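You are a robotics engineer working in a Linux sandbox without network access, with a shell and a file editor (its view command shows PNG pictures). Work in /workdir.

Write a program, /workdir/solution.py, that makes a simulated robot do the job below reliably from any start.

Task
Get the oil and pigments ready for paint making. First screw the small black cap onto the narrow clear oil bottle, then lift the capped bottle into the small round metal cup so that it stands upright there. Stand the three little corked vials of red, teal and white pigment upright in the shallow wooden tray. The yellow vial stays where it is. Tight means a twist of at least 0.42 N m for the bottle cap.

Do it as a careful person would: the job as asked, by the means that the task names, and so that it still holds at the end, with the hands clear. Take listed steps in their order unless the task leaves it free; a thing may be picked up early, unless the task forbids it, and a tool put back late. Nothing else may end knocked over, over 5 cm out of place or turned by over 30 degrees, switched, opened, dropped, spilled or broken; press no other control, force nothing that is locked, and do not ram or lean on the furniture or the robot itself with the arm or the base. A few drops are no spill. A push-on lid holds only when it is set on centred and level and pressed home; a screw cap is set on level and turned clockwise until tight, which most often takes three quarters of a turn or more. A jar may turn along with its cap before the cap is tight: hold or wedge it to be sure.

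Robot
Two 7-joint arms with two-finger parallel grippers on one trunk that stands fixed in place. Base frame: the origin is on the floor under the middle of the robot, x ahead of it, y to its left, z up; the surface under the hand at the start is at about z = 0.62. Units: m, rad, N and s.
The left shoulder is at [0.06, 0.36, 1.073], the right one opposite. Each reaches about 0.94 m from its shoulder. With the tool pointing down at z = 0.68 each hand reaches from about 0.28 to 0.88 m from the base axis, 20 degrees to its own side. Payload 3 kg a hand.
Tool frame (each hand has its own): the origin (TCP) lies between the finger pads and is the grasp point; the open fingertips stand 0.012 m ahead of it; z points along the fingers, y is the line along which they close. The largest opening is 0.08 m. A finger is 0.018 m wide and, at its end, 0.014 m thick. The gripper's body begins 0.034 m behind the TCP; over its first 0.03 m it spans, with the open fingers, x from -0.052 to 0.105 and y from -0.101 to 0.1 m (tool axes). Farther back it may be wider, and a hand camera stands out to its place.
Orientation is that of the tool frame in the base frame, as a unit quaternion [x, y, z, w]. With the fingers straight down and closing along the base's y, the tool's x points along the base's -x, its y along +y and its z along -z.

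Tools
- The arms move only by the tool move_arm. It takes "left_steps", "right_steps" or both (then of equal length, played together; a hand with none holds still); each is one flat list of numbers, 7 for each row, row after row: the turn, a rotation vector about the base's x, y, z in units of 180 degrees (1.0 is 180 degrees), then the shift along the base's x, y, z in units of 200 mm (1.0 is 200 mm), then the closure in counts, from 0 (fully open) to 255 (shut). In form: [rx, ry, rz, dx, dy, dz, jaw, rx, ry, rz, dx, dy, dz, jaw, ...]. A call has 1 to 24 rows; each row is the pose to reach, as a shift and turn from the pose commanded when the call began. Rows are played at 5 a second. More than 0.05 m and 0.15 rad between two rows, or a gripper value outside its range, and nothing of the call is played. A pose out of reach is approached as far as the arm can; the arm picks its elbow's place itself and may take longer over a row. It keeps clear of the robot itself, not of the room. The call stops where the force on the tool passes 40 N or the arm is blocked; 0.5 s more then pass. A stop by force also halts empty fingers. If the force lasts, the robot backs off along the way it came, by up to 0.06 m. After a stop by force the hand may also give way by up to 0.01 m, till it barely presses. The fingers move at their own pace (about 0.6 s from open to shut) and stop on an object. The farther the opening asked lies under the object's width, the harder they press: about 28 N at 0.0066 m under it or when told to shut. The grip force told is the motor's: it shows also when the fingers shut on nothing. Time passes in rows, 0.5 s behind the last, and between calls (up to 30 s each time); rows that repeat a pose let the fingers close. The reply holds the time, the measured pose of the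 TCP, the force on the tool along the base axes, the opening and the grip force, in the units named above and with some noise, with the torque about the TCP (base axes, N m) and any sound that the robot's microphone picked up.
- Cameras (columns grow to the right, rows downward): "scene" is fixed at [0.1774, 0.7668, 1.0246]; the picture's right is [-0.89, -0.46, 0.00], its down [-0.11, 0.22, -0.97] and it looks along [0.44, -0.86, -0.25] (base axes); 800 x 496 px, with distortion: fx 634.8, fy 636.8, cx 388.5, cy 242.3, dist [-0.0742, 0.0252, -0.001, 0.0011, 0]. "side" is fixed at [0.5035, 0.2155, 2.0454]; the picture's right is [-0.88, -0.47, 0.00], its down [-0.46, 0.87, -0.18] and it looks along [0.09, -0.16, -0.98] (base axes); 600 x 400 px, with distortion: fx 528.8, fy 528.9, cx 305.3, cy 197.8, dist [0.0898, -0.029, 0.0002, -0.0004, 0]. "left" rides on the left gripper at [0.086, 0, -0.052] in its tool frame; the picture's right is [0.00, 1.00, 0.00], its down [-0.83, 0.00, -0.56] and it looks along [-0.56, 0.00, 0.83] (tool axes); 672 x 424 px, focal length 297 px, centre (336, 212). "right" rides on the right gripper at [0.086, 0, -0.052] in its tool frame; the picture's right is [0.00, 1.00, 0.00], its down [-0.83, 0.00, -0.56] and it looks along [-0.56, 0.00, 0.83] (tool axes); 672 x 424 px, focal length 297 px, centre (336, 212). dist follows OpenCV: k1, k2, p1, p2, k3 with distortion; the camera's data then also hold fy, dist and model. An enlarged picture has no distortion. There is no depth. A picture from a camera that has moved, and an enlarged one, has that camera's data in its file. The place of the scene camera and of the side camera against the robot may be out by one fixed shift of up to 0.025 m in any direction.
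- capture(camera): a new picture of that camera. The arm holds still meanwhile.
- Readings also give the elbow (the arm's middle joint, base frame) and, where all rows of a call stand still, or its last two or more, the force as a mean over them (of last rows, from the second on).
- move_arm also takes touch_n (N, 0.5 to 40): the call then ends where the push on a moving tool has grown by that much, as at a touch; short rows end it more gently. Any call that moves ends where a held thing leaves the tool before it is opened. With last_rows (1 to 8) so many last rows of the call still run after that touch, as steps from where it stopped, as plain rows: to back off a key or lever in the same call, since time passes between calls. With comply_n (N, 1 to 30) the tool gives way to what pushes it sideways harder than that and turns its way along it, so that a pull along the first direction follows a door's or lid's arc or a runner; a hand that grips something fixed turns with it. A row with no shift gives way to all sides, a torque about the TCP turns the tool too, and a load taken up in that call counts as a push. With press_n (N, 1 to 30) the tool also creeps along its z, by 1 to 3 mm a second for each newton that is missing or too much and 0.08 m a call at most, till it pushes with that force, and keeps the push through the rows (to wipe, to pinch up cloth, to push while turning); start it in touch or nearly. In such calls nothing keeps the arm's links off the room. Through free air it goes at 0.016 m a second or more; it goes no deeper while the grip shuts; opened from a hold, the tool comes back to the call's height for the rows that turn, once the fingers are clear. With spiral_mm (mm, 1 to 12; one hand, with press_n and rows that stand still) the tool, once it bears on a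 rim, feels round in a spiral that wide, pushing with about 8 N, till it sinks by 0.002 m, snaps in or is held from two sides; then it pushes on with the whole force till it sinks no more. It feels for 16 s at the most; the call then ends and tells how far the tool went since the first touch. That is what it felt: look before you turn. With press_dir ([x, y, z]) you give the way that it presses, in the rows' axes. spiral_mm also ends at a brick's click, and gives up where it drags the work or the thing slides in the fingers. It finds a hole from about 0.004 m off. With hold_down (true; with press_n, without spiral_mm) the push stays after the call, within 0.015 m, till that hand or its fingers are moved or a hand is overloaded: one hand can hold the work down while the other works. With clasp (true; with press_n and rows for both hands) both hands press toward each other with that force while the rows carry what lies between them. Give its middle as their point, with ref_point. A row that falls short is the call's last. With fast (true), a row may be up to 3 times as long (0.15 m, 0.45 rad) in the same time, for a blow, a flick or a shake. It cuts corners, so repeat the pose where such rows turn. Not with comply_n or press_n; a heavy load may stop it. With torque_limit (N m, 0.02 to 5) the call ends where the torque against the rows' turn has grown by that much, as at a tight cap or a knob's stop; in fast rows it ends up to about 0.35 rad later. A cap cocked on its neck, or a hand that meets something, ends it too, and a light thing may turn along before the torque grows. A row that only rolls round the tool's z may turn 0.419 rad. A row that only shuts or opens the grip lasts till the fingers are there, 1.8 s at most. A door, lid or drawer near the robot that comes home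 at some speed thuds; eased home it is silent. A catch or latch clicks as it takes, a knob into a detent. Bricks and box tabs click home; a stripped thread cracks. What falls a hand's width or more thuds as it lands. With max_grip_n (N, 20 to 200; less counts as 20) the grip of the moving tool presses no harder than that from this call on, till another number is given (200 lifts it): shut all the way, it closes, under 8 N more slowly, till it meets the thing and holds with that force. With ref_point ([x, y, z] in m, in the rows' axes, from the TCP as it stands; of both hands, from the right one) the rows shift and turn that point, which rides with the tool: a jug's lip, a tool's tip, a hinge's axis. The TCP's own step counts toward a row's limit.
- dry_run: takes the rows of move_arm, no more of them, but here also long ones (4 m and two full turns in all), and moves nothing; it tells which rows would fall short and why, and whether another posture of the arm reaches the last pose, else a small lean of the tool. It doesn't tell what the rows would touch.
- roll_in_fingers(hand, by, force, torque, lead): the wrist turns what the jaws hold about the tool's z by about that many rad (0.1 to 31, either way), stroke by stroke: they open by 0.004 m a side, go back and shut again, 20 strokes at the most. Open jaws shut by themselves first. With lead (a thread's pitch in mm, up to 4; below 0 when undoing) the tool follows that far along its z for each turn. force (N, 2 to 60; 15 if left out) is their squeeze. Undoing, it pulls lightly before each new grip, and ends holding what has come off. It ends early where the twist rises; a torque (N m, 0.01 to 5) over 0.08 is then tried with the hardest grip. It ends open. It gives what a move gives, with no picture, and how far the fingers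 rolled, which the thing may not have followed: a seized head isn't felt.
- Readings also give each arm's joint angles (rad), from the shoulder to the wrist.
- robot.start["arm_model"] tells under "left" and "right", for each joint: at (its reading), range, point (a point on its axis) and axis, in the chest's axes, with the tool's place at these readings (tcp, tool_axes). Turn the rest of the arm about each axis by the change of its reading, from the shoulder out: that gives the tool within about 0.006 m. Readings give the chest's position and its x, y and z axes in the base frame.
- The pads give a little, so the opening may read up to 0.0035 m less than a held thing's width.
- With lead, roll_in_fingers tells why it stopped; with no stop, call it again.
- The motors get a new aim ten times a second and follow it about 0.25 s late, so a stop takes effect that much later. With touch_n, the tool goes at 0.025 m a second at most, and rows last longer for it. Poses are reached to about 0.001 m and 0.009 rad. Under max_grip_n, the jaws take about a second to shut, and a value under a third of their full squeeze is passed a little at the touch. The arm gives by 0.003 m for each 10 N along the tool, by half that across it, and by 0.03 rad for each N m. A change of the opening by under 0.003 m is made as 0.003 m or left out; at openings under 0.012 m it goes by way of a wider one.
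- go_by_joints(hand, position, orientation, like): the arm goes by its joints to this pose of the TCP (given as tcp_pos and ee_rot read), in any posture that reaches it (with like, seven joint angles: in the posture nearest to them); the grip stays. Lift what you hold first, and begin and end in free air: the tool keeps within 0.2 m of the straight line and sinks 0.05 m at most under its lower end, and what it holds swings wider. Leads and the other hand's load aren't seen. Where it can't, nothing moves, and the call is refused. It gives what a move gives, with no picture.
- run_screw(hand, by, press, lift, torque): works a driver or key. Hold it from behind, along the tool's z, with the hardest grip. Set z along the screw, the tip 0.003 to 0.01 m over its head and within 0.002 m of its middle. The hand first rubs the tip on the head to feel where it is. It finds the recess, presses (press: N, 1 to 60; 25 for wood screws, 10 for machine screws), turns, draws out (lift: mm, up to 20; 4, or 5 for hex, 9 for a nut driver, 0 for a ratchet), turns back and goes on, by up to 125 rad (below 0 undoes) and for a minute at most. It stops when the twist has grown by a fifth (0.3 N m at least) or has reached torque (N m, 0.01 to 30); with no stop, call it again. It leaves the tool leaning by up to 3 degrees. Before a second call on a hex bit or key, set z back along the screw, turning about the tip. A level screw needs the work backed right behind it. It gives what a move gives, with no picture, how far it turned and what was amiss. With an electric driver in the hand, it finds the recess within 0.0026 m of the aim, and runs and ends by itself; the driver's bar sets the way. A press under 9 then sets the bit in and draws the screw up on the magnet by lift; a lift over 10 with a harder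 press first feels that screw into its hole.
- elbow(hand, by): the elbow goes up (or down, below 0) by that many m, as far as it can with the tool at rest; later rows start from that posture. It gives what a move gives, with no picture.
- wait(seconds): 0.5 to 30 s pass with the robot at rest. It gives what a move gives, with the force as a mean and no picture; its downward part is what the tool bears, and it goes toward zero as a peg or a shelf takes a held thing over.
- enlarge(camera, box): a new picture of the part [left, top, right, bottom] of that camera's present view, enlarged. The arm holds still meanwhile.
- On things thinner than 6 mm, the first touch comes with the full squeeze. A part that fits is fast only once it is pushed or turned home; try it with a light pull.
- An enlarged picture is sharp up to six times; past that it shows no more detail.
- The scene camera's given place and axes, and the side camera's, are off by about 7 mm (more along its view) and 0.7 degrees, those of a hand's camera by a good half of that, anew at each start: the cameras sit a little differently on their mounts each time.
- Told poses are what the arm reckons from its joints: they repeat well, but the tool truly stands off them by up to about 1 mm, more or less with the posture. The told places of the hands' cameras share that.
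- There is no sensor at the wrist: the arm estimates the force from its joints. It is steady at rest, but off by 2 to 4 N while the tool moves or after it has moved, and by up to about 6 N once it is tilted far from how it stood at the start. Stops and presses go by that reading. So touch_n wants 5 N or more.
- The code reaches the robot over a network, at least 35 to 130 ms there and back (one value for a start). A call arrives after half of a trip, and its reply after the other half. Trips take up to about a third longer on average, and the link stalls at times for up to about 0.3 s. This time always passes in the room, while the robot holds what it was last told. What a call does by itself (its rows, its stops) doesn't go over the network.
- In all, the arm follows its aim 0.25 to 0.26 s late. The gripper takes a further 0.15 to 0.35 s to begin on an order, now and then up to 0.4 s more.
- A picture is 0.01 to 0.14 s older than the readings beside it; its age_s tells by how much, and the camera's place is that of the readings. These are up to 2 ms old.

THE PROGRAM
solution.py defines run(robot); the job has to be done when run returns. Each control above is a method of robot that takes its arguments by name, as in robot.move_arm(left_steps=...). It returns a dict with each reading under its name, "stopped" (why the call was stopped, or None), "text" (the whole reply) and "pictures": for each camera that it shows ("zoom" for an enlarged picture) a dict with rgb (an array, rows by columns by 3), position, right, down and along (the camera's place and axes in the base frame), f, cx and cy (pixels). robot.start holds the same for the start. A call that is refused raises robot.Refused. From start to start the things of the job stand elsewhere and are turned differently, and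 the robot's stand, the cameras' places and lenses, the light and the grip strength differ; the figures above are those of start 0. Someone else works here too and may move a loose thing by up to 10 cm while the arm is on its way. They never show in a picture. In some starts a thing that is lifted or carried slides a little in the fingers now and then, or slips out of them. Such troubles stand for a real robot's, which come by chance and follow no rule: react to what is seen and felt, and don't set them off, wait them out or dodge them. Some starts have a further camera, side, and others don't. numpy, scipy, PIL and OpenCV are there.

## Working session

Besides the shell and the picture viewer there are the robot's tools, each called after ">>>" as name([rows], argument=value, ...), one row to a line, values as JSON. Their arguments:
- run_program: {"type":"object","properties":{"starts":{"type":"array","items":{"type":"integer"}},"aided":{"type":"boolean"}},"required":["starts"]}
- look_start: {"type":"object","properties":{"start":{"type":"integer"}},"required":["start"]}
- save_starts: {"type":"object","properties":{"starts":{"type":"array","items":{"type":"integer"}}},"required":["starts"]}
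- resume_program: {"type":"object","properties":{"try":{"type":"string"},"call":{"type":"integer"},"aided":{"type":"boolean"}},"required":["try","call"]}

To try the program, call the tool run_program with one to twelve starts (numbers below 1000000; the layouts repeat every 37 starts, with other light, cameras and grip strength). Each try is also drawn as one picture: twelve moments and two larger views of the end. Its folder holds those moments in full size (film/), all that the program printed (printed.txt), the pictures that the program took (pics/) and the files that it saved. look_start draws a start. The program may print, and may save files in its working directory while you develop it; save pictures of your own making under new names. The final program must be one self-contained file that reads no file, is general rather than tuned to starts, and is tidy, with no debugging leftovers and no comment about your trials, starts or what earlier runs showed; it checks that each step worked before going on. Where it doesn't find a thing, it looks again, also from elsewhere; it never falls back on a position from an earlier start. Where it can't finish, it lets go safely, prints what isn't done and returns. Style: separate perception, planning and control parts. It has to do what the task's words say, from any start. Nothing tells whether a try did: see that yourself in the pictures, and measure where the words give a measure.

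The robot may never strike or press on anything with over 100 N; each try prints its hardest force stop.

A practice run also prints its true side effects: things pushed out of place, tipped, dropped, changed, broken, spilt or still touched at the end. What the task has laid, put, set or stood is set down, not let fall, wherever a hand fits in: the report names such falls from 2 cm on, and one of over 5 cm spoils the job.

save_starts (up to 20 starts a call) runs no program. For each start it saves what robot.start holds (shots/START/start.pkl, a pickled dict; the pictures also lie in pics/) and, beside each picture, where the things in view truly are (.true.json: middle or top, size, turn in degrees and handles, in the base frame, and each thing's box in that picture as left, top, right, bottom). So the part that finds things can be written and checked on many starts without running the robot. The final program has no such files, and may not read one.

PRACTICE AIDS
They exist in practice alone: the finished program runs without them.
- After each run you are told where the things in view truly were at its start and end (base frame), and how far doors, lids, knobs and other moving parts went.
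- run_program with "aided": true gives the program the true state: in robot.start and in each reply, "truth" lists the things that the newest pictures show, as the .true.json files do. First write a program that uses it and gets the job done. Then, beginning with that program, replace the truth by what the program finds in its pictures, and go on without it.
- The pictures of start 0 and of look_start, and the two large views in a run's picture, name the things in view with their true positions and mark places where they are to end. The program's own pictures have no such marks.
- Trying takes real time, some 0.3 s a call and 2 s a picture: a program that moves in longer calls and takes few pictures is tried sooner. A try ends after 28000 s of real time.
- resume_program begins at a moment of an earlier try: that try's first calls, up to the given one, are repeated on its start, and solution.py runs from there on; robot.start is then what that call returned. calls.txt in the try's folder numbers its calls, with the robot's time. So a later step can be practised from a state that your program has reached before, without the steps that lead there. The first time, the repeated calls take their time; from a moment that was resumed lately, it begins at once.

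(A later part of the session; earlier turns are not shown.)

```bash
cd /workdir && sed -n 1,330p parts/2_planning.py
```

```text
# ======================================================================================
# Planning: kinematics and clearances
# ======================================================================================

def hand_balls(opening):
    """Balls (x, y, z, radius) in the tool frame that cover the hand; the first six are the fingers."""
    fingers = [(0.0, side * (opening / 2 + out), z, radius) for side in (-1, 1)
               for out, z, radius in ((0.007, 0.004, 0.0105), (0.009, -0.009, 0.012), (0.013, -0.024, 0.015))]
    palm = [(0.0, y, -0.056, 0.025) for y in np.linspace(-0.083, 0.083, 9)]
    body = [(0.0, y, -0.088, 0.035) for y in np.linspace(-0.072, 0.072, 5)]
    box = [(-0.044, y, z, 0.012) for y in (-0.014, 0.0, 0.014) for z in (-0.054, -0.074)]
    camera = [(0.096, y, z, 0.012) for y in (-0.006, 0.006) for z in (-0.059, -0.073)]
    camera += [(0.08, 0.0, -0.077, 0.017), (0.055, 0.0, -0.088, 0.017)]
    return np.array(fingers + palm + body + box + camera)


def thing_balls(shape):
    """Balls in a thing's own frame that cover it while it is carried."""
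    radius, small = shape.radius, min(0.008, shape.height / 2)
    around = np.linspace(0, 2 * np.pi, 12 if radius > 0.02 else 6, endpoint=False)
    foot = [((radius - small) * np.cos(a), (radius - small) * np.sin(a), small, small) for a in around]
    return np.array(foot + [(0.0, 0.0, z, radius) for z in np.arange(radius, 0.8 * shape.height, radius)])


def placed(balls, pos, rot):
    return pos[..., None, :] + balls[:, :3] @ np.swapaxes(rot, -1, -2)


class Arm:
    """Kinematics of one arm, for many postures at once."""
    STRAIGHT_ELBOW = 0.42
    LIMIT_MARGIN = 0.1

    def __init__(self, start, hand):
        model, chest = start["arm_model"][hand], np.array(start["chest position"])
        self.hand = hand
        self.zero = np.array(model["at"])
        self.low, self.high = np.array(model["range"], float).T
        self.low[3] = self.STRAIGHT_ELBOW
        self.points = np.array(model["point"]) + chest
        self.axes = unit(np.array(model["axis"], float))
        self.tcp = np.array(model["tcp"]) + chest
        self.tool = Rotation.from_matrix(np.array(model["tool_axes"]).T).as_matrix()
        self.cross = np.cross(np.eye(3), self.axes[:, None])
        self.links, self.link_centres, self.link_radii = map(np.array, zip(*self._link_balls()))
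        self.rest = self.natural(np.array([0.42, 0.34 * SIDE[hand], 1.08]), tool_rotation(-0.5 * SIDE[hand], 0.0))[0]

    def _link_balls(self):
        shoulder, upper, elbow, wrist, flange = self.points[[0, 2, 3, 4, 6]]
        fore = self.axes[4] * np.sign(self.axes[4] @ (wrist - elbow))
        along = self.tool[:, 2]
        out = unit(flange - wrist - ((flange - wrist) @ along) * along)
        side, knuckle = np.cross(out, along), wrist + 0.088 * out
        return ([(2, shoulder + (upper - shoulder) * k, 0.075) for k in (0.35, 0.7)]
                + [(3, elbow + self.axes[3] * k, 0.075) for k in (-0.05, 0.05)]
                + [(3, wrist - fore * k, 0.07) for k in (0.37, 0.30)]
                + [(4, wrist - fore * back + side * aside, radius) for back, aside, radius in (
                    (0.23, 0.0, 0.068), (0.17, 0.045, 0.063), (0.12, 0.085, 0.048), (0.06, 0.09, 0.05),
                    (0.0, 0.08, 0.064))]
                + [(5, wrist, 0.062), (5, knuckle - 0.035 * along, 0.061), (5, knuckle + 0.015 * along, 0.059),
                   (6, knuckle + 0.07 * along, 0.054), (6, knuckle + 0.085 * along + 0.06 * self.tool[:, 1], 0.034)])

    def _frames(self, joints):
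        rot, shift = np.eye(3), np.zeros(3)
        rots, shifts = [], []
        for j in range(7):
            angle = (joints[..., j] - self.zero[j])[..., None, None]
            turned = rot @ (np.eye(3) + np.sin(angle) * self.cross[j]
                            + (1 - np.cos(angle)) * (self.cross[j] @ self.cross[j]))
            rot, shift = turned, shift + (rot - turned) @ self.points[j]
            rots.append(rot)
            shifts.append(shift)
        return np.stack(rots, -3), np.stack(shifts, -2)

    def _pose(self, rots, shifts):
        return rots[..., 6, :, :] @ self.tcp + shifts[..., 6, :], rots[..., 6, :, :] @ self.tool

    def pose(self, joints):
        return self._pose(*self._frames(joints))

    def link_balls(self, joints):
        rots, shifts = self._frames(joints)
        return (rots[..., self.links, :, :] @ self.link_centres[..., None])[..., 0] + shifts[..., self.links, :]

    def balls(self, joints, opening):
        """The whole arm and its hand in one posture, as rows of (x, y, z, radius)."""
        hand = hand_balls(opening)
        return np.vstack([np.c_[self.link_balls(joints), self.link_radii],
                          np.c_[placed(hand, *self.pose(joints)), hand[:, 3]]])

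    def solve(self, pos, rot, joints, rounds):
        """Least joint motion toward the poses, as the arm's controller does it: joints and whether they got there."""
        low, high = self.low + self.LIMIT_MARGIN, self.high - self.LIMIT_MARGIN
        for done in range(rounds + 1):
            rots, shifts = self._frames(joints)
            at, facing = self._pose(rots, shifts)
            error = np.concatenate([pos - at, 0.3 * turn_between(facing, rot)], -1)
            if done == rounds or norm(error).max() < 1e-4:
                break
            axes = (rots @ self.axes[..., None])[..., 0]
            points = (rots @ self.points[..., None])[..., 0] + shifts
            columns = np.concatenate([np.cross(axes, at[..., None, :] - points), 0.3 * axes], -1)
            for _ in range(2):
                normal = np.swapaxes(columns, -1, -2) @ columns + 1e-4 * np.eye(6)
                step = (columns @ np.linalg.solve(normal, error[..., None]))[..., 0]
                columns = columns * ~((joints <= low) & (step < 0) | (joints >= high) & (step > 0))[..., None]
            step *= 0.3 / np.maximum(np.abs(step).max(-1, keepdims=True), 0.3)
            joints = np.clip(joints + step, np.minimum(low, joints), np.maximum(high, joints))
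        return joints, norm(error) < 0.001

    def natural(self, pos, rot, twist=0.0):
        """Elbow-up postures for the poses, sought from the given twist of the forearm."""
        toward = pos - 0.2 * rot[..., 2] - self.points[0]
        joints = np.tile([0.0, 0.6, 0.0, 1.7, twist, 0.85, 0.0], pos.shape[:-1] + (1,))
        joints[..., 0] = np.arctan2(toward[..., 1], toward[..., 0]) * np.sign(self.axes[0, 2])
        across = (np.swapaxes(self.pose(joints)[1], -1, -2) @ rot)[..., :2, 1]
        roll = np.arctan2(-across[..., 0], across[..., 1]) * np.sign(self.axes[6] @ self.tool[:, 2])
        middle = (self.low[6] + self.high[6]) / 2
        joints[..., 6] = np.clip((roll - middle + np.pi) % (2 * np.pi) + middle - np.pi, self.low[6], self.high[6])
        return self.solve(pos, rot, joints, 30)

    def follow(self, joints, pos, rot):
        """Postures along paths of poses (path, step), and which paths can be followed."""
        postures, reached = [], True
        for k in range(pos.shape[1]):
            joints, there = self.solve(pos[:, k], rot[:, k], joints, 4)
            postures.append(joints)
            reached = reached & there
        return np.stack(postures, 1), reached

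    def strain(self, joints):
        """Cost of being near a joint's end or near full stretch."""
        room = np.minimum(joints - self.low, self.high - joints)
        return 2 * (np.clip(1 - room / 0.45, 0, None) ** 2).sum(-1)


def box_gap(points, low, high):
    out = np.maximum(np.subtract(low, points), np.subtract(points, high))
    return norm(np.maximum(out, 0)) + np.minimum(out.max(-1), 0)


def cylinder_gap(points, radius, bottom, top):
    flat = np.stack([np.hypot(points[..., 0], points[..., 1]), points[..., 2]], -1)
    return box_gap(flat, (-1.0, bottom), (radius, top))


def thing_gap(thing, points):
    local = thing.local(points)
    if thing.shape is TRAY:
        inner = TRAY_HALF - TRAY_WALL
        return np.maximum(box_gap(local, (*-TRAY_HALF, -1.0), (*TRAY_HALF, TRAY_HEIGHT)),
                          -box_gap(local, (*-inner, TRAY_FLOOR), (*inner, 1.0)))
    return np.min([cylinder_gap(local, *part) for part in thing.shape.stack], axis=0)


def room_gap(bench, points):
    """Distance to the fixed surroundings. What lies beside and behind the bench counts as solid."""
    x, y, z = np.moveaxis(points, -1, 0)
    inside = np.minimum(bench.high[0] - x, np.minimum(y - bench.low[1], bench.high[1] - y))
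    gaps = [np.hypot(np.maximum(inside + 0.06, 0), np.maximum(z - BENCH_Z - 0.33, 0)), inside + 0.19,
            cylinder_gap(points, 0.13, 0.0, 1.3), box_gap(points, (-1.0, -0.4, 0.0), (0.2, 0.4, 0.75))]
    gaps += [box_gap(points, (*low, 0.0), (*high, BENCH_Z + 0.23)) for low, high in bench.clutter]
    if bench.fan is not None:
        local = points - (*bench.fan, BENCH_Z)
        head = np.r_[-FAN_HEAD_AHEAD * unit(bench.fan), FAN_HEAD_HEIGHT]
        gaps += [cylinder_gap(local, FAN_FOOT, 0.0, 0.035), cylinder_gap(local, 0.07, 0.0, FAN_HEAD_HEIGHT),
                 norm(local - head) - FAN_HEAD - 0.01]
    return np.min(gaps, axis=0)


def risk(gap):
    """Cost of passing something at that distance."""
    return np.where(gap < 0, np.inf, 3 * np.clip(1 - gap / 0.025, 0, None) ** 2)


@dataclass
class Space:
    """What one arm has to keep clear of: the room, the loose things and the other arm."""
    arm: Arm
    joints: np.ndarray
    bench: Bench
    things: list
    other_arm: np.ndarray

    def without(self, *names):
        return replace(self, things=[thing for thing in self.things if thing.name not in names])

    def gap(self, centres, radii):
        other = self.other_arm
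        squares = (centres ** 2).sum(-1)[..., None] - 2 * centres @ other[:, :3].T + (other[:, :3] ** 2).sum(-1)
        gaps = [room_gap(self.bench, centres), (np.sqrt(np.abs(squares)) - other[:, 3]).min(-1)]
        return (np.min(gaps + [thing_gap(thing, centres) for thing in self.things], axis=0) - radii).min(-1)

    def hand_gap(self, pos, rot, opening):
        balls = hand_balls(opening)
        centres = placed(balls, pos, rot)
        over_bench = (centres[..., 6:, 2] - balls[6:, 3]).min(-1) - BENCH_Z
        return np.minimum(self.gap(centres, balls[:, 3]), 2 * over_bench)

    def link_gap(self, joints):
        centres, radii = self.arm.link_balls(joints), self.arm.link_radii
        return np.minimum(self.gap(centres, radii), 2 * ((centres[..., 2] - radii).min(-1) - BENCH_Z))

    def arm_gap(self, joints, opening):
        return np.minimum(self.link_gap(joints), self.hand_gap(*self.arm.pose(joints), opening))

    def path_cost(self, joints, pos, rot, opening):
        """Cost of following paths of poses from the given postures, and the postures on the way."""
        postures, reached = self.arm.follow(joints, pos, rot)
        gap = np.minimum(self.link_gap(postures), self.hand_gap(pos, rot, opening)).min(1)
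        return np.where(reached, risk(gap) + self.arm.strain(postures).max(1), np.inf), postures

    def stand_cost(self, pos, rot, opening, way_out, twist=0.0):
        """Cost of standing at each pose and leaving it by the offsets way_out, and the postures for it."""
        path = pos[:, None] + np.concatenate([np.zeros_like(way_out[..., :1, :]), way_out], -2)
        rots = np.repeat(rot[:, None], path.shape[1], 1)
        cost, postures = np.full(len(pos), np.inf), np.zeros(path.shape[:2] + (7,))
        live = np.flatnonzero(norm(pos - 0.2 * rot[..., 2] - self.arm.points[0]) < 0.85)
        live = live[self.hand_gap(path[live], rots[live], opening).min(1) > 0]
        if len(live):
            joints, reached = self.arm.natural(pos[live], rot[live], twist)
            live, joints = live[reached], joints[reached]
        if len(live):
            cost[live], postures[live] = self.path_cost(joints, path[live], rots[live], opening)
        return cost, postures


# ======================================================================================
# Planning: grips, routes and places
# ======================================================================================

HEADINGS = np.radians(np.arange(-180, 180, 15.0))
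HOVER = 0.075
RISE = np.outer([0.02, 0.045, HOVER], UP)
FINGER_PLAY, RELEASE_PLAY = 0.02, 0.01
HOLD_TILT, HOLD_HEIGHT, HOLD_SHORT = np.radians(-88), 0.068, 0.004
HOLD_STANDOFF, HOLD_RISE = 0.055, 0.09
BENCH_HEIGHTS, OPEN_BOTTLE_HEIGHTS = (0.016, 0.045, 0.08), (0.016,)
SEATED, PITCH = 0.009, 0.004
LIFT_STEPS = 4
STROKE = np.radians(90)


@dataclass
class Grip:
    """How the fingers lie on a standing thing: tilt in degrees, and the TCP's offset from its grip point."""
    tilt: float
    higher: float = 0.0
    short: float = 0.0

    @property
    def price(self):
        return 1.5 * (self.tilt / 45) ** 2 + 0.3 * (self.tilt != 0) + (self.short / 0.005) ** 2

    def poses(self, points, headings):
        rot = tool_rotation(headings, np.full(len(headings), np.radians(self.tilt)))
        return points + self.higher * UP - self.short * unit(rot[..., 2] * (1, 1, 0)), rot


@dataclass
class Grasp:
    hand: str
    pos: np.ndarray
    rot: np.ndarray
    postures: np.ndarray
    cost: float


@dataclass
class Load:
    """A thing in the fingers, with its pose in the tool frame."""
    name: str
    shape: Shape
    pos: np.ndarray
    rot: np.ndarray

    @classmethod
    def taken(cls, thing, pos, rot):
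        return cls(thing.name, thing.shape, (thing.pos - pos) @ rot, rot.T @ thing.rot)

    def thing(self, pos, rot):
        return Thing(self.name, self.shape, pos + rot @ self.pos, rot @ self.rot)

    def balls(self):
        balls = thing_balls(self.shape)
        return np.c_[placed(balls, self.pos, self.rot), balls[:, 3]]


@dataclass
class Goal:
    """Places for a thing's foot with their costs, and the heights over the bench at which it may travel."""
    feet: np.ndarray
    costs: np.ndarray
    heights: tuple


@dataclass
class Route:
    """Tool poses from the lift to above the place, and the place of the thing's foot."""
    pos: np.ndarray
    rot: np.ndarray
    foot: np.ndarray
    cost: float


@dataclass
class Capping:
    """One hand's hold on the bottle, and the other hand's grasp on the cap with its place on the neck."""
    hold: Grasp
    grasp: Grasp
    cost: float


def cheapest(costs, count):
    order = np.argsort(costs, axis=None)[:count]
    return order[np.isfinite(costs.ravel()[order])]


def grips_for(shape, fingertips=False):
    """The grips with which a thing may be taken, the plainest first."""
    if shape is CAP:
        return [Grip(0)]
    if shape is VIAL:
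        return ([Grip(0), Grip(15), Grip(-15), Grip(-28, 0.003, 0.002), Grip(-38, 0.005, 0.004), Grip(-50, 0.005)]
                + [Grip(-38, 0.009, 0.007), Grip(-47, 0.009, 0.007), Grip(-38, 0.014, 0.009)] * fingertips)
    return ([Grip(tilt) for tilt in (0, 15, 30, -30, 45, -45, 60, -60)]
            + [Grip(-48, 0.002, 0.005), Grip(-48, 0.004, 0.008)])


def plan_grasps(space, thing, grip):
```

```bash
cd /workdir && sed -n 330,630p parts/2_planning.py
```

```text
def plan_grasps(space, thing, grip):
    """The ways to take a thing with that grip, best first."""
    pos, rot = grip.poses(thing.grip_point, HEADINGS)
    cost, postures = space.without(thing.name).stand_cost(pos, rot, thing.shape.grip_width + FINGER_PLAY, RISE)
    cost = cost + grip.price + 0.03 * postures[:, 0, 6] ** 2
    return [Grasp(space.arm.hand, pos[k], rot[k], postures[k], cost[k]) for k in cheapest(cost, len(cost))]


def place_poses(load, rot, feet):
    """Tool poses that stand the load upright on each foot, in every heading: positions, rotations, feet."""
    rots = np.tile(yawed(HEADINGS) @ righting(rot @ load.rot[:, 2]) @ rot, (len(feet), 1, 1))
    feet = np.repeat(feet, len(HEADINGS), 0)
    return feet - rots @ load.pos, rots, feet


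def plan_route(space, load, grasps, goal, heading_costs=0.0):
    """The cheapest way to carry the load from one of the grasps to the goal: (grasp, route), or None."""
    space, width = space.without(load.name), load.shape.grip_width
    pos, rot, feet = place_poses(load, grasps[0].rot, goal.feet)
    cost, postures = space.stand_cost(pos, rot, width + RELEASE_PLAY, RISE)
    cost = cost + np.repeat(goal.costs, len(HEADINGS)) + heading_costs
    starts = np.array([grasp.postures[0] for grasp in grasps])
    pairs = np.array([grasp.cost for grasp in grasps])[:, None] + cost
    rough = pairs + 0.3 * norm(starts[:, None] - postures[:, 0])
    balls, best = load.balls(), None
    for tried, index in enumerate(cheapest(rough, 40)):
        if best and (tried >= 6 or rough.flat[index] > best[1].cost + 1):
            break
        g, p = np.unravel_index(index, rough.shape)
        paths, rots, extra = carry_paths(load, grasps[g], pos[p], rot[p], goal.heights)
        level = slice(LIFT_STEPS, None)
        extra = extra + risk(space.gap(placed(balls, paths[:, level], rots[:, level]), balls[:, 3]).min(1))
        keep = cheapest(extra, 24)
        keep = keep[cheapest(extra[keep] + risk(space.hand_gap(paths[keep], rots[keep], width).min(1)), 6)]
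        if not len(keep):
            continue
        down = paths[keep, -1:] + np.linspace(0, 1, 4)[1:, None] * (pos[p] - paths[keep, -1:])
        way, _ = space.path_cost(np.tile(starts[g], (len(keep), 1)),
                                 np.concatenate([paths[keep, ::2], down], 1),
                                 np.concatenate([rots[keep, ::2], np.repeat(rots[keep, -1:], 3, 1)], 1), width)
        total = rough.flat[index] + extra[keep] + way
        k = int(np.argmin(total))
        if total[k] < (best[1].cost if best else np.inf):
            best = grasps[g], Route(paths[keep[k]], rots[keep[k]], feet[p], total[k])
    return best


def carry_paths(load, grasp, pos, rot, heights):
    """Level paths from a grasp to above a place, straight or bowed, turning either way round, and their costs."""
    share = np.linspace(0, 1, 33)
    upright = righting(grasp.rot @ load.rot[:, 2])
    lean, spin = turn_between(np.eye(3), upright), turn_between(upright @ grasp.rot, rot)[2]
    foot_under_tool = -(rot @ load.pos)[2]
    across = np.cross(UP, unit((pos - grasp.pos) * (1, 1, 0)))
    paths, rots, costs = [], [], []
    for way in [spin] + [spin - 2 * np.pi * np.sign(spin)] * int(abs(spin) > 1.5):
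        turning = yawed(way * share) @ turn(np.outer(share, lean)) @ grasp.rot
        for height in heights:
            z = BENCH_Z + height + foot_under_tool
            start, end = np.r_[grasp.pos[:2], z], np.r_[pos[:2], z]
            lift = grasp.pos + np.outer(np.arange(LIFT_STEPS) / LIFT_STEPS, start - grasp.pos)
            for bow in (0.0, 0.04, -0.04, 0.08, -0.08, 0.14, -0.14):
                level = start + np.outer(share, end - start) + np.outer(bow * np.sin(np.pi * share), across)
                paths.append(np.vstack([lift, level]))
                rots.append(np.concatenate([np.tile(grasp.rot, (LIFT_STEPS, 1, 1)), turning]))
                costs.append(15 * (height - heights[0]) + 4 * abs(bow) + 0.05 * abs(way))
    return np.array(paths), np.array(rots), np.array(costs)


def plan_transfer(spaces, thing, goal, fingertips=False):
    """The cheapest grasp and route, by either hand, that stand a thing on the goal; or None."""
    best = None
    for grip in grips_for(thing.shape, fingertips):
        if best and best[1].cost < grip.price + 1.5:
            break
        for space in spaces:
            grasps = plan_grasps(space, thing, grip)
            plan = grasps and plan_route(space, Load.taken(thing, grasps[0].pos, grasps[0].rot), grasps, goal)
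            if plan and (not best or plan[1].cost < best[1].cost) and plan_transit(space, plan[0].postures[-1]):
                best = plan
    return best


def free_spots(bench, things, thing, near, count):
    """Spots on the bare bench with room around them for that thing, the nearest to near first."""
    margin = thing.shape.radius + 0.04
    grid = np.meshgrid(*(np.arange(low + margin, high - margin, 0.03) for low, high in zip(bench.low, bench.high)))
    feet = np.stack([*grid, np.full_like(grid[0], BENCH_Z)], -1).reshape(-1, 3)
    low = feet + 0.01 * UP
    gaps = [room_gap(bench, low)] + [thing_gap(other, low) for other in things if other.name != thing.name]
    gaps += [norm(feet - other.pos) - other.shape.radius for other in things if other.shape is TRAY]
    feet = feet[np.min(gaps, axis=0) > thing.shape.radius + 0.03]
    return feet[np.argsort(norm(feet[:, :2] - near[:2]))[:count]]


def bench_goal(feet, near, heights=BENCH_HEIGHTS):
    return Goal(feet, 8 * norm(feet[:, :2] - near[:2]), heights)


def cup_goal(spaces, cup):
    """The middle of the cup's floor, or a little nearer to either shoulder."""
    nearer = [0.002 * unit((space.arm.points[0] - cup.pos) * (1, 1, 0)) for space in spaces]
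    return Goal(cup.pos + CUP_FLOOR * UP + np.array([np.zeros(3)] + nearer), np.array([0.0, 3.0, 3.0]), (0.08, 0.1))


def tray_goal(spaces, tray, waiting):
    """Places in the tray for one of the waiting vials, priced so that the others still find room."""
    spaces = [space.without(*(vial.name for vial in waiting)) for space in spaces]
    later = len(waiting) - 1
    half = TRAY_HALF - TRAY_WALL - VIAL.radius - 0.005
    grid = np.meshgrid(np.linspace(-half[0], half[0], 9), np.linspace(-half[1], half[1], 7))
    feet = tray.pos + np.stack([*grid, np.full_like(grid[0], TRAY_FLOOR)], -1).reshape(-1, 3) @ tray.rot.T
    for other in spaces[0].things:
        if other.shape is VIAL:
            feet = feet[thing_gap(other, feet + 0.02 * UP) > VIAL.radius + 0.006]
    near_wall = 1.5 * np.clip(1 - (half - np.abs(tray.local(feet)[:, :2])).min(1) / 0.015, 0, None)

    opening = VIAL.grip_width + RELEASE_PLAY
    balls, spot = hand_balls(opening), np.repeat(np.arange(len(feet)), len(HEADINGS))
    prices, spots, blocking = [], [], []
    for space in spaces:
        for grip in grips_for(VIAL):
            pos, rot = grip.poses(feet[spot] + VIAL.grip_height * UP, np.tile(HEADINGS, len(feet)))
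            cost = space.stand_cost(pos, rot, opening, RISE[-1:])[0] + grip.price + near_wall[spot]
            keep = cheapest(cost, 200)
            local = placed(balls, pos[keep], rot[keep])[:, None] - feet[:, None, :]
            gap = (cylinder_gap(local, VIAL.radius, 0.0, VIAL.height) - balls[:, 3]).min(-1)
            apart = norm(feet[spot[keep], None] - feet) - 2 * VIAL.radius - 0.006
            prices.append(cost[keep])
            spots.append(spot[keep])
            blocking.append(risk(np.minimum(gap, apart)))
            if len(keep) == 200:
                break
    prices, spots, blocking = map(np.concatenate, (prices, spots, blocking))

    def by_spot(costs):
        least = np.full(len(feet), np.inf)
        np.minimum.at(least, spots, costs)
        return least

    def cost_to_come(costs, count):
        if count < 2:
            return costs.min(initial=np.inf) if count else 0.0
        return (by_spot(costs) + (costs[:, None] + blocking).min(0, initial=np.inf)).min()

    to_come = np.minimum([cost_to_come(prices + blocking[:, k], later) for k in range(len(feet))], 50)
    keep = cheapest(by_spot(prices) + to_come, 10)
    return Goal(feet[keep], near_wall[keep] + to_come[keep] - to_come[keep].min(initial=50), (0.045, 0.08, 0.2))


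def plan_staging(spaces, thing, goal):
    """A low transfer to a spot on the bench from which the goal can be reached with a new grasp; or None."""
    feet = free_spots(spaces[0].bench, spaces[0].things, thing, thing.pos, 1000)
    handy = np.array([0.65, np.clip(goal.feet[0, 1], -0.15, 0.15), BENCH_Z])
    for foot in feet[np.argsort(norm(feet - handy) + 1.2 * np.maximum(norm(feet - thing.pos), 0.08))][:60:3]:
        if norm(foot - thing.pos) > 0.04 or not thing.upright:
            plan = plan_transfer(spaces, thing, bench_goal(foot[None], foot), fingertips=True)
            if plan and plan_transfer(spaces, Thing(thing.name, thing.shape, foot), goal):
                return plan
    return None


def plan_delivery(spaces, things, goal):
    """The next transfer that gets one of the things to the goal, or else nearer to it: (thing, grasp, route)."""
    if not len(goal.feet):
        return None
    things = sorted(things, key=lambda thing: norm(thing.pos - goal.feet[0]))
    for planner in (plan_transfer, plan_staging):
        for thing in things:
            plan = planner(spaces, thing, goal)
            if plan:
                return (thing, *plan)
    return None


def plan_holds(space, bottle, count):
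    """The ways to hold the standing bottle from the side, under its shoulder, best first."""
    headings = SIDE[space.arm.hand] * -np.radians(np.arange(20.0, 120.0, 10.0)) + np.pi
    rot = tool_rotation(headings, np.full(len(headings), HOLD_TILT))
    ahead = unit(rot[..., 2] * (1, 1, 0))
    pos = bottle.pos + HOLD_HEIGHT * UP - HOLD_SHORT * ahead
    way_out = np.stack([-HOLD_STANDOFF * back * ahead + up * UP for back, up in ((0.5, 0), (1, 0), (1, HOLD_RISE / 2), (1, HOLD_RISE))], 1)
    holds = []
    for twist in (0.0, 1.8, -1.8):
        cost, postures = space.without("bottle").stand_cost(pos, rot, 0.08, way_out, twist)
        holds += [Grasp(space.arm.hand, pos[k], rot[k], postures[k], cost[k]) for k in cheapest(cost, count)]
    return sorted(holds, key=lambda hold: hold.cost)[:count]


def neck_goal(bottle):
    return Goal((bottle.pos + NECK_TOP * UP)[None], np.zeros(1), (NECK_TOP + 0.03,))


def stroke_costs(space, pos, rot, joints):
    """For poses on the cap: the cost of turning clockwise by one stroke from each."""
    rots = yawed(np.linspace(0, -STROKE, 7)) @ rot[:, None]
    return space.path_cost(joints, np.repeat(pos[:, None], 7, 1), rots, CAP.grip_width + 0.01)[0]


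def plan_cap_route(space, load, grasps, bottle):
    """The way to bring the cap onto the neck in a heading from which it can be screwed on."""
    goal = neck_goal(bottle)
    pos, rot, _ = place_poses(load, grasps[0].rot, goal.feet)
    pos = pos - 0.012 * UP
    joints, reached = space.arm.natural(pos, rot)
    headings = np.where(reached, stroke_costs(space.without("bottle", "cap"), pos, rot, joints), np.inf)
    return plan_route(space.without("bottle"), load, grasps, goal, headings)


def plan_capping(spaces, bottle, cap):
    """The cheapest hold on the bottle beside which the other hand can fetch the cap and screw it on; or None."""
    best = None
    things = [thing for thing in spaces[0].things if thing.name != "bottle"] + [bottle]
    for holder, turner in (spaces, spaces[::-1]):
        for hold in plan_holds(replace(holder, things=things), bottle, 4):
            if best and hold.cost > best.cost - 1:
                break
            beside = replace(turner, things=things, other_arm=holder.arm.balls(hold.postures[0], 2 * bottle.shape.radius))
            grasps = plan_grasps(beside, cap, Grip(0))
            plan = grasps and plan_cap_route(beside, Load.taken(cap, grasps[0].pos, grasps[0].rot), grasps, bottle)
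            if (plan and (not best or hold.cost + plan[1].cost < best.cost)
                    and plan_transit(replace(holder, things=things), hold.postures[-1])
                    and plan_transit(beside, plan[0].postures[-1])):
                best = Capping(hold, plan[0], hold.cost + plan[1].cost)
    return best


def plan_work_spot(spaces, bottle, cap):
    """A low carry of the open bottle to the nearest spot where it can be held and capped; or None."""
    best, found = None, 0
    for foot in free_spots(spaces[0].bench, spaces[0].things, bottle, bottle.pos, 250):
        capping = norm(foot - bottle.pos) > 0.02 and plan_capping(spaces, replace(bottle, pos=foot), cap)
        plan = capping and plan_transfer(spaces, bottle, bench_goal(foot[None], bottle.pos, OPEN_BOTTLE_HEIGHTS))
        if plan:
            found += 1
            if not best or capping.cost + plan[1].cost < best[0]:
                best = capping.cost + plan[1].cost, plan
            if found >= 4:
                break


def plan_transit(space, end, opening=0.08):
    """Postures that lead the empty arm to the posture end through free air; or None."""
    arm, start, rest = space.arm, space.joints, space.arm.rest
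    nodes = [start, end, rest]
    for joints in (start, end):
        pos, rot = arm.pose(joints)
        back = unit((arm.points[0] - pos) * (1, 1, 0))
        offsets = np.array([UP * up + back * away for up, away in ((0.07, 0), (0.15, 0), (0.25, 0.05), (0.05, 0.1),
                                                                    (0.15, 0.15), (0.3, 0.2))])
        path = pos + offsets[:, None] * np.linspace(0.2, 1, 5)[:, None]
        postures, reached = arm.follow(np.tile(joints, (len(path), 1)), path, np.broadcast_to(rot, path.shape + (3,)))
        nodes += list(postures[reached, -1])
    nodes += [(node + rest) / 2 for node in nodes[3:]]
    gaps = space.arm_gap(np.array(nodes), opening)

    def leg_cost(a, b):
        joints = np.linspace(nodes[a], nodes[b], 3 + int(np.abs(nodes[a] - nodes[b]).max() / 0.03))
        pos = arm.pose(joints)[0]
        gap = space.arm_gap(joints, opening)
        wanted = np.minimum(0.03, np.minimum(gaps[0] + 0.2 * norm(pos - origin), gaps[1] + 0.2 * norm(pos - target)))
        low = np.clip(1 - (pos[1:, 2] - BENCH_Z) / 0.24, 0, None) @ norm(np.diff(pos[:, :2], axis=0))
        return np.inf if (gap < wanted - 0.006).any() else 0.3 + norm(nodes[a] - nodes[b]) + 30 * low

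    origin, target = arm.pose(start)[0], arm.pose(end)[0]
    queue, settled = [(0.0, 0.0, True, [0])], set()
    while queue:
        _, spent, checked, way = heapq.heappop(queue)
        here = way[-1]
        if here in settled:
            continue
        if not checked:
            spent += leg_cost(way[-2], here)
            if np.isfinite(spent):
                heapq.heappush(queue, (spent + norm(nodes[here] - end), spent, True, way))
        elif here == 1:
            return [nodes[k] for k in way[1:]]
        else:
            settled.add(here)
            for k in set(range(len(nodes))) - settled:
                guess = spent + 0.3 + norm(nodes[k] - nodes[here]) + norm(nodes[k] - end)
                heapq.heappush(queue, (guess, spent, False, way + [k]))
    return None


def viewpoint(hand, x, y, z, heading, tilt):
    """A pose to look from, given for the left hand in metres and degrees, and mirrored for the right."""
    return np.array([x, y * SIDE[hand], z]), tool_rotation(np.radians(heading) * SIDE[hand], np.radians(tilt))


def plan_viewpoints():
    """Poses from which the hands' cameras see the bench from many sides: (hand, position, rotation)."""
    places = ((0.55, 0.12, 1.05, -40, -10), (0.68, 0.02, 1.06, 0, -10), (0.45, 0.30, 1.0, 0, -25),
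              (0.55, 0.08, 1.03, 70, -10), (0.62, 0.25, 1.1, -100, -10), (0.62, 0.1, 0.95, -20, 0))
    return [(hand, *viewpoint(hand, *place)) for hand in HANDS for place in places]
```

```bash
cd /workdir; cat build.py; cat dev/data.py; cat dev/p6.py; cat dev/spy.py; cat dev/aided.py; ls runs
```

```text
import sys,glob
parts=sorted(glob.glob('/workdir/parts/[0-9]_*.py'))
src='\n\n'.join(open(p).read().rstrip('\n')+'\n' for p in parts)
open('/workdir/dev/sol.py','w').write(src)
if len(sys.argv)>1:
    extra='' if sys.argv[1]=='final' else '\n\n'+open(f'/workdir/dev/{sys.argv[1]}.py').read()
    open('/workdir/solution.py','w').write(src+extra)
print(src.count('\n'),'lines')
# loads logged runs as calibrated Views with true things
import sys; sys.path[:0]=['/workdir','/workdir/dev']
import os,glob,pickle,time,numpy as np,cv2
from sol import *
np.set_printoptions(precision=2,suppress=True,linewidth=220)
RUNS=[r.split('/')[-2] for r in sorted(glob.glob('/workdir/runs/01[12]_*/log.pkl'))]
TN={'bottle cap':'cap','linseed oil bottle':'bottle','medium cup':'cup','pigment vial':'v','vial tray':'tray'}
def load(run):
    L=pickle.load(open(f'/workdir/runs/{run}/log.pkl','rb')); V=[]
    for k,v in enumerate(L['views']):
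        pic=dict(v['pic']); pic['rgb']=cv2.imdecode(pic['rgb'],1)
        w=View(v['hand'],pic,v['pose'],v['opening'],v['other'],None); w.rec=v; w.rgb=pic['rgb']; w.index=k; w.run=run; V.append(w)
    wood={h:wood_colour([v for v in V[:10] if v.hand==h]) for h in HANDS}
    for v in V: v.wood=wood[v.hand]
    f=f'/workdir/runs/{run}/cal.pkl'
    if not os.path.exists(f): pickle.dump(Calibration(V[:10]).solve(),open(f,'wb'))
    cal=pickle.load(open(f,'rb'))
    for v in V: v.mount(cal[v.hand])
    # true colours of the aided names
    K=V[10].rec['known']; col={}
    for n in K:
        if n in VIALS+('yellow',):
            P=(K[n][0]+[0,0,0.018])[None]
            s={c:np.mean([v.painted(c,P)[0] for v in V[:10] if v.shows(P)[0]]) for c in('red','teal','yellow')}
            c=max(s,key=s.get); col[n]=c if s[c]>0.3 else 'white'
    for v in V:
        r=v.rec; K=r['known'] if v.index>=10 else V[10].rec['known']; T={}
        for n,(p,R,capped) in K.items():
            T[col.get(n,n)]=Thing(col.get(n,n),CAPPED_BOTTLE if capped else SHAPES[n],p.copy(),R.copy())
        if r['load']:
            n=col.get(r['load'][0],r['load'][0]); v.load=T[n]=replace(T[n],pos=r['load'][1].copy(),rot=r['load'][2].copy())
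        v.carried={col.get(n,n) for n in r['carried']}; v.believed={n:replace(t) for n,t in T.items()}; v.listed=set()
        for t in (r['truth'] or []) if v.index>1 else []:
            n=TN.get(t['name']); c=np.array(t['centre'])
            if n=='v':
                d={m:norm(T[m].pos+T[m].axis*.0285-c) for m in T if T[m].shape is VIAL}; n=min(d,key=d.get) if min(d.values())<0.03 else None
            if n in T and t['tilt']<3:
                h={'bottle':.084,'cap':.008,'cup':.03,'tray':.015}.get(n,.0285); p=c-h*UP
                if n not in v.carried and abs(p[2]-T[n].pos[2])<0.002: p[2]=T[n].pos[2]
                T[n].pos=p; v.listed.add(n)
            elif n in T: T[n].bad=True
        v.true=T
    return V,cal,wood
def crop(v,t,size=200,true=None,dots=True):
    P=np.vstack([outline(v,t,p)[0] for p in parts_of(t)]); uv=v.project(P); vis=v.shows(P)
    lo,hi=np.clip(uv.min(0),0,(672,424)),np.clip(uv.max(0),0,(672,424)); c=(lo+hi)/2; s=size/max((hi-lo).max()*1.25,30)
    M=np.array([[s,0,size/2-s*c[0]],[0,s,size/2-s*c[1]]]); im=cv2.warpAffine(np.clip(v.rgb*1.35,0,255).astype(np.uint8),M,(size,size),flags=cv2.INTER_CUBIC)[:,:,::-1].copy()
    if true is not None:
        for p in v.project(np.vstack([outline(v,true,p)[0][::2] for p in parts_of(true)])): cv2.circle(im,tuple(np.round(M@[*p,1]).astype(int)),0,(255,0,255),-1)
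    if dots:
        for p,o in zip(uv,vis): cv2.circle(im,tuple(np.round(M@[*p,1]).astype(int)),0,(0,255,0) if o else (0,0,255),-1)
    return im
def label(im,s):
    for k,x in enumerate(s.split('\n')): cv2.putText(im,x,(2,11+12*k),0,.38,(0,255,255),1,cv2.LINE_AA)
    return im
def sheet(ims,cols=7,out='/workdir/pics/m.png'):
    ims=ims+[ims[0]*0]*(-len(ims)%cols); cv2.imwrite(out,np.vstack([np.hstack(ims[i:i+cols]) for i in range(0,len(ims),cols)]))
if __name__=='__main__':
    for r in RUNS[int(sys.argv[1])::2]:
        t=time.time(); V,cal,wood=load(r); print(r,'%.0fs'%(time.time()-t),cal['left'][:3]*1e3,cal['right'][:3]*1e3,wood['left'],wood['right'],len(V[10].true))
# survey test
from data import *
from multiprocessing import Pool
def job(r):
    V,cal,wood=load(r); E=Eyes(); E.woods,E.mounts=wood,cal; t=time.time(); S=V[:10]; T=V[10].believed
    E.bench=find_bench(S); E.search(S,()); E.bench.clutter=find_clutter(S,E.bench,E.others(())); sh=T['cap'].pos[:2]-[.61,.06]; B=E.bench
    o=[]
    for n in SHAPES:
        if n not in E.things: o.append(n+':LOST'); continue
        th=E.things[n]; f=judge(th,S,screen_balls(E.others([n])),Freedom.on_bench(th,.01,.1))
        o.append('%s%.1f/%.2f%s'%(n[:2],norm(th.pos-T[n].pos)*1e3,f.score,'' if th.upright else 'LYING'))
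    m=lambda x:np.round(x*1e3).astype(int)
    pickle.dump((B.low,B.high,B.fan,B.clutter),open(f'/workdir/runs/{r}/bench.pkl','wb'))
    return ' '.join([r[2:].replace('_start','/'),'%.0fs'%(time.time()-t)]+o+[str(x) for x in(m(np.r_[B.low-sh-[.358,-.528],B.high-sh-[1.075,.468]]),None if B.fan is None else m(B.fan-sh-[.895,.272]),*[m(np.r_[a-sh,b-sh]) for a,b in B.clutter])])
if __name__=='__main__':
    for x in Pool(2).imap(job,sys.argv[1:] or RUNS): print(x)
# ---- dev: records views and calls
import pickle, time
LOG=dict(views=[],calls=[])
TRACE=open('trace.txt','w'); _print=print
def print(*a,file=None,**k):
    _print(*a,file=TRACE,flush=True,**k)
    if file is None: _print('#%d'%len(LOG['calls']),*a,**k)
class Spy:
    def __init__(s,r): s.r=r; s.start=r.start; s.Refused=r.Refused; s.truth=r.start.get('truth'); s.t=0; s.n=0; LOG['start']={k:v for k,v in r.start.items() if k!='pictures'}
    def __getattr__(s,name):
        def f(**kw):
            w=time.time(); out=getattr(s.r,name)(**kw); s.n+=1; LOG.setdefault('real',[]).append(time.time()-w)
            if out.get('truth') is not None and out.get('pictures'): s.truth=out['truth']
            s.t=out.get('t',s.t)
            LOG['calls'].append((name,kw,{k:v for k,v in out.items() if k!='pictures'})); return out
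        return f
_view=Worker.view
def view(self,hand,picture=None):
    v=_view(self,hand,picture); v.truth=self.robot.truth; v.index=len(LOG['views']); pic=dict(v.picture); pic['rgb']=cv2.imencode('.png',pic['rgb'])[1]
    L=v.load
    LOG['views'].append(dict(hand=hand,pic=pic,pose=self.hands.pose(hand),opening=self.hands.opening(hand),other=self.hands.balls(OTHER[hand]),load=L and (L.name,L.pos,L.rot),truth=v.truth,t=self.robot.t,call=self.robot.n,
        carried=self.carried(),known={n:(t.pos.copy(),t.rot.copy(),t.shape is CAPPED_BOTTLE) for n,t in self.things.items()}))
    return v
Worker.view=view
def _trace(name):
    f=getattr(Worker,name)
    def g(self,*a,**k):
        d=[x if isinstance(x,str) else '%s tilt%d %s c%.1f'%(x.hand,round(np.degrees(np.arcsin(-x.rot[2,0]))),x.pos.round(3),x.cost) if isinstance(x,Grasp) else x.round(3) if isinstance(x,np.ndarray) else '' for x in a]
        print('#%d t%.0f'%(self.robot.n,self.robot.t),name,*d,file=TRACE); return f(self,*a,**k)
    setattr(Worker,name,g)
for _n in('pick','set_down','hold_bottle','overview'): _trace(_n)
_run=run
def run(robot):
    t=time.time(); s=Spy(robot)
    try: _run(s)
    finally:
        pickle.dump(LOG,open('log.pkl','wb')); print('END calls',s.n,'views',len(LOG['views']),'sim %.0f real %.0f'%(s.t,time.time()-t))
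# ---- dev: perception from the truth
NAMES={'bottle cap':'cap','linseed oil bottle':'bottle','medium cup':'cup','pigment vial':'v','vial tray':'tray'}
class Eyes:
    def __init__(s): s.things={}; s.lost=set(); s.wanted=set(SHAPES); s.said=set()
    def named(s,truth):
        out={}; vs=[t for t in truth if NAMES.get(t['name'])=='v']
        for t in truth:
            n=NAMES.get(t['name'])
            if n and n!='v': out[n]=t
        free=[n for n in VIALS+('yellow',)]
        pairs=sorted((norm(np.array(t['centre'])-s.guess(n)),k,n) for k,t in enumerate(vs) for n in free if n in s.things); used=set()
        for d,k,n in pairs:
            if k not in used and n not in out and (d<0.02 or len(s.things)>=len(s.wanted) and d<0.3): out[n]=vs[k]; used.add(k)
        for k,t in enumerate(vs):
            new=[n for n in free if n not in s.things and n not in out]
            if k not in used and new: out['yellow' if t['yaw']==0 and 'yellow' in new else new[0]]=t
        return out
    def guess(s,n):
        t=s.held if s.held is not None and s.held.name==n else s.things[n]; return t.pos+t.axis*0.028
    held=None
    def make(s,n,t):
        shape=s.things[n].shape if n in s.things else SHAPES[n]; c=np.array(t['centre'])
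        return Thing(n,shape,np.r_[c[:2],t['foot_top_z'][0]],yawed(np.radians(t['yaw'])) if n=='tray' else np.eye(3))
    def survey(s,views):
        for v in views: s.update(v,())
        s.wanted.discard('yellow'); sh=s.things['cap'].pos[:2]-[0.61,0.06]
        s.bench=Bench(np.array([0.358,-0.528])+sh,np.array([1.075,0.468])+sh,np.array([0.895,0.272])+sh,((np.array([0.927,-0.485])+sh,np.array([1.075,-0.215])+sh),))
    def update(s,view,skip):
        seen=set()
        if view.load is not None: s.held=view.load
        elif not skip: s.held=None
        for n,t in s.named(view.truth).items():
            if n in skip or n not in s.wanted and n!='yellow': continue
            new=s.make(n,t)
            if n in s.things and norm(new.pos-s.things[n].pos)>0.003: print('  MOVED',n,s.things[n].pos.round(3),new.pos.round(3),'tilt',t['tilt'],'view',view.index)
            if t['tilt']>20: raise SystemExit('lying %s %s'%(n,t))
            s.things[n]=new; seen.add(n); s.lost.discard(n)
        return seen
    def measure_load(s,view):
        L=view.load; t=s.named(view.truth).get(L.name)
        if t:
            d=np.array(t['centre'])-(L.pos+L.axis*(0.168 if L.name=='bottle' else L.shape.height)/2)
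            if norm(d)>0.0017 or t['tilt']>1: print('  SLID',L.name,(d@view.pose[1]*1e3).round(1),'tilt',t['tilt'],'view',view.index)
            return replace(L,pos=L.pos+d)
        return L
    def dropped(s,thing): s.things[thing.name]=thing; s.lost.add(thing.name)
    def capped(s): s.things['bottle'].shape=CAPPED_BOTTLE; del s.things['cap']; s.wanted.discard('cap')
003_start10
004_start10
005_start6
006_start6
007_start6
008_start0
008_start1
008_start11
008_start13
008_start4
008_start8
010_start3
011_start17
011_start22
011_start3
011_start6
012_start0
012_start1
012_start10
012_start11
012_start12
012_start13
012_start2
012_start4
012_start5
012_start7
012_start8
012_start9
```

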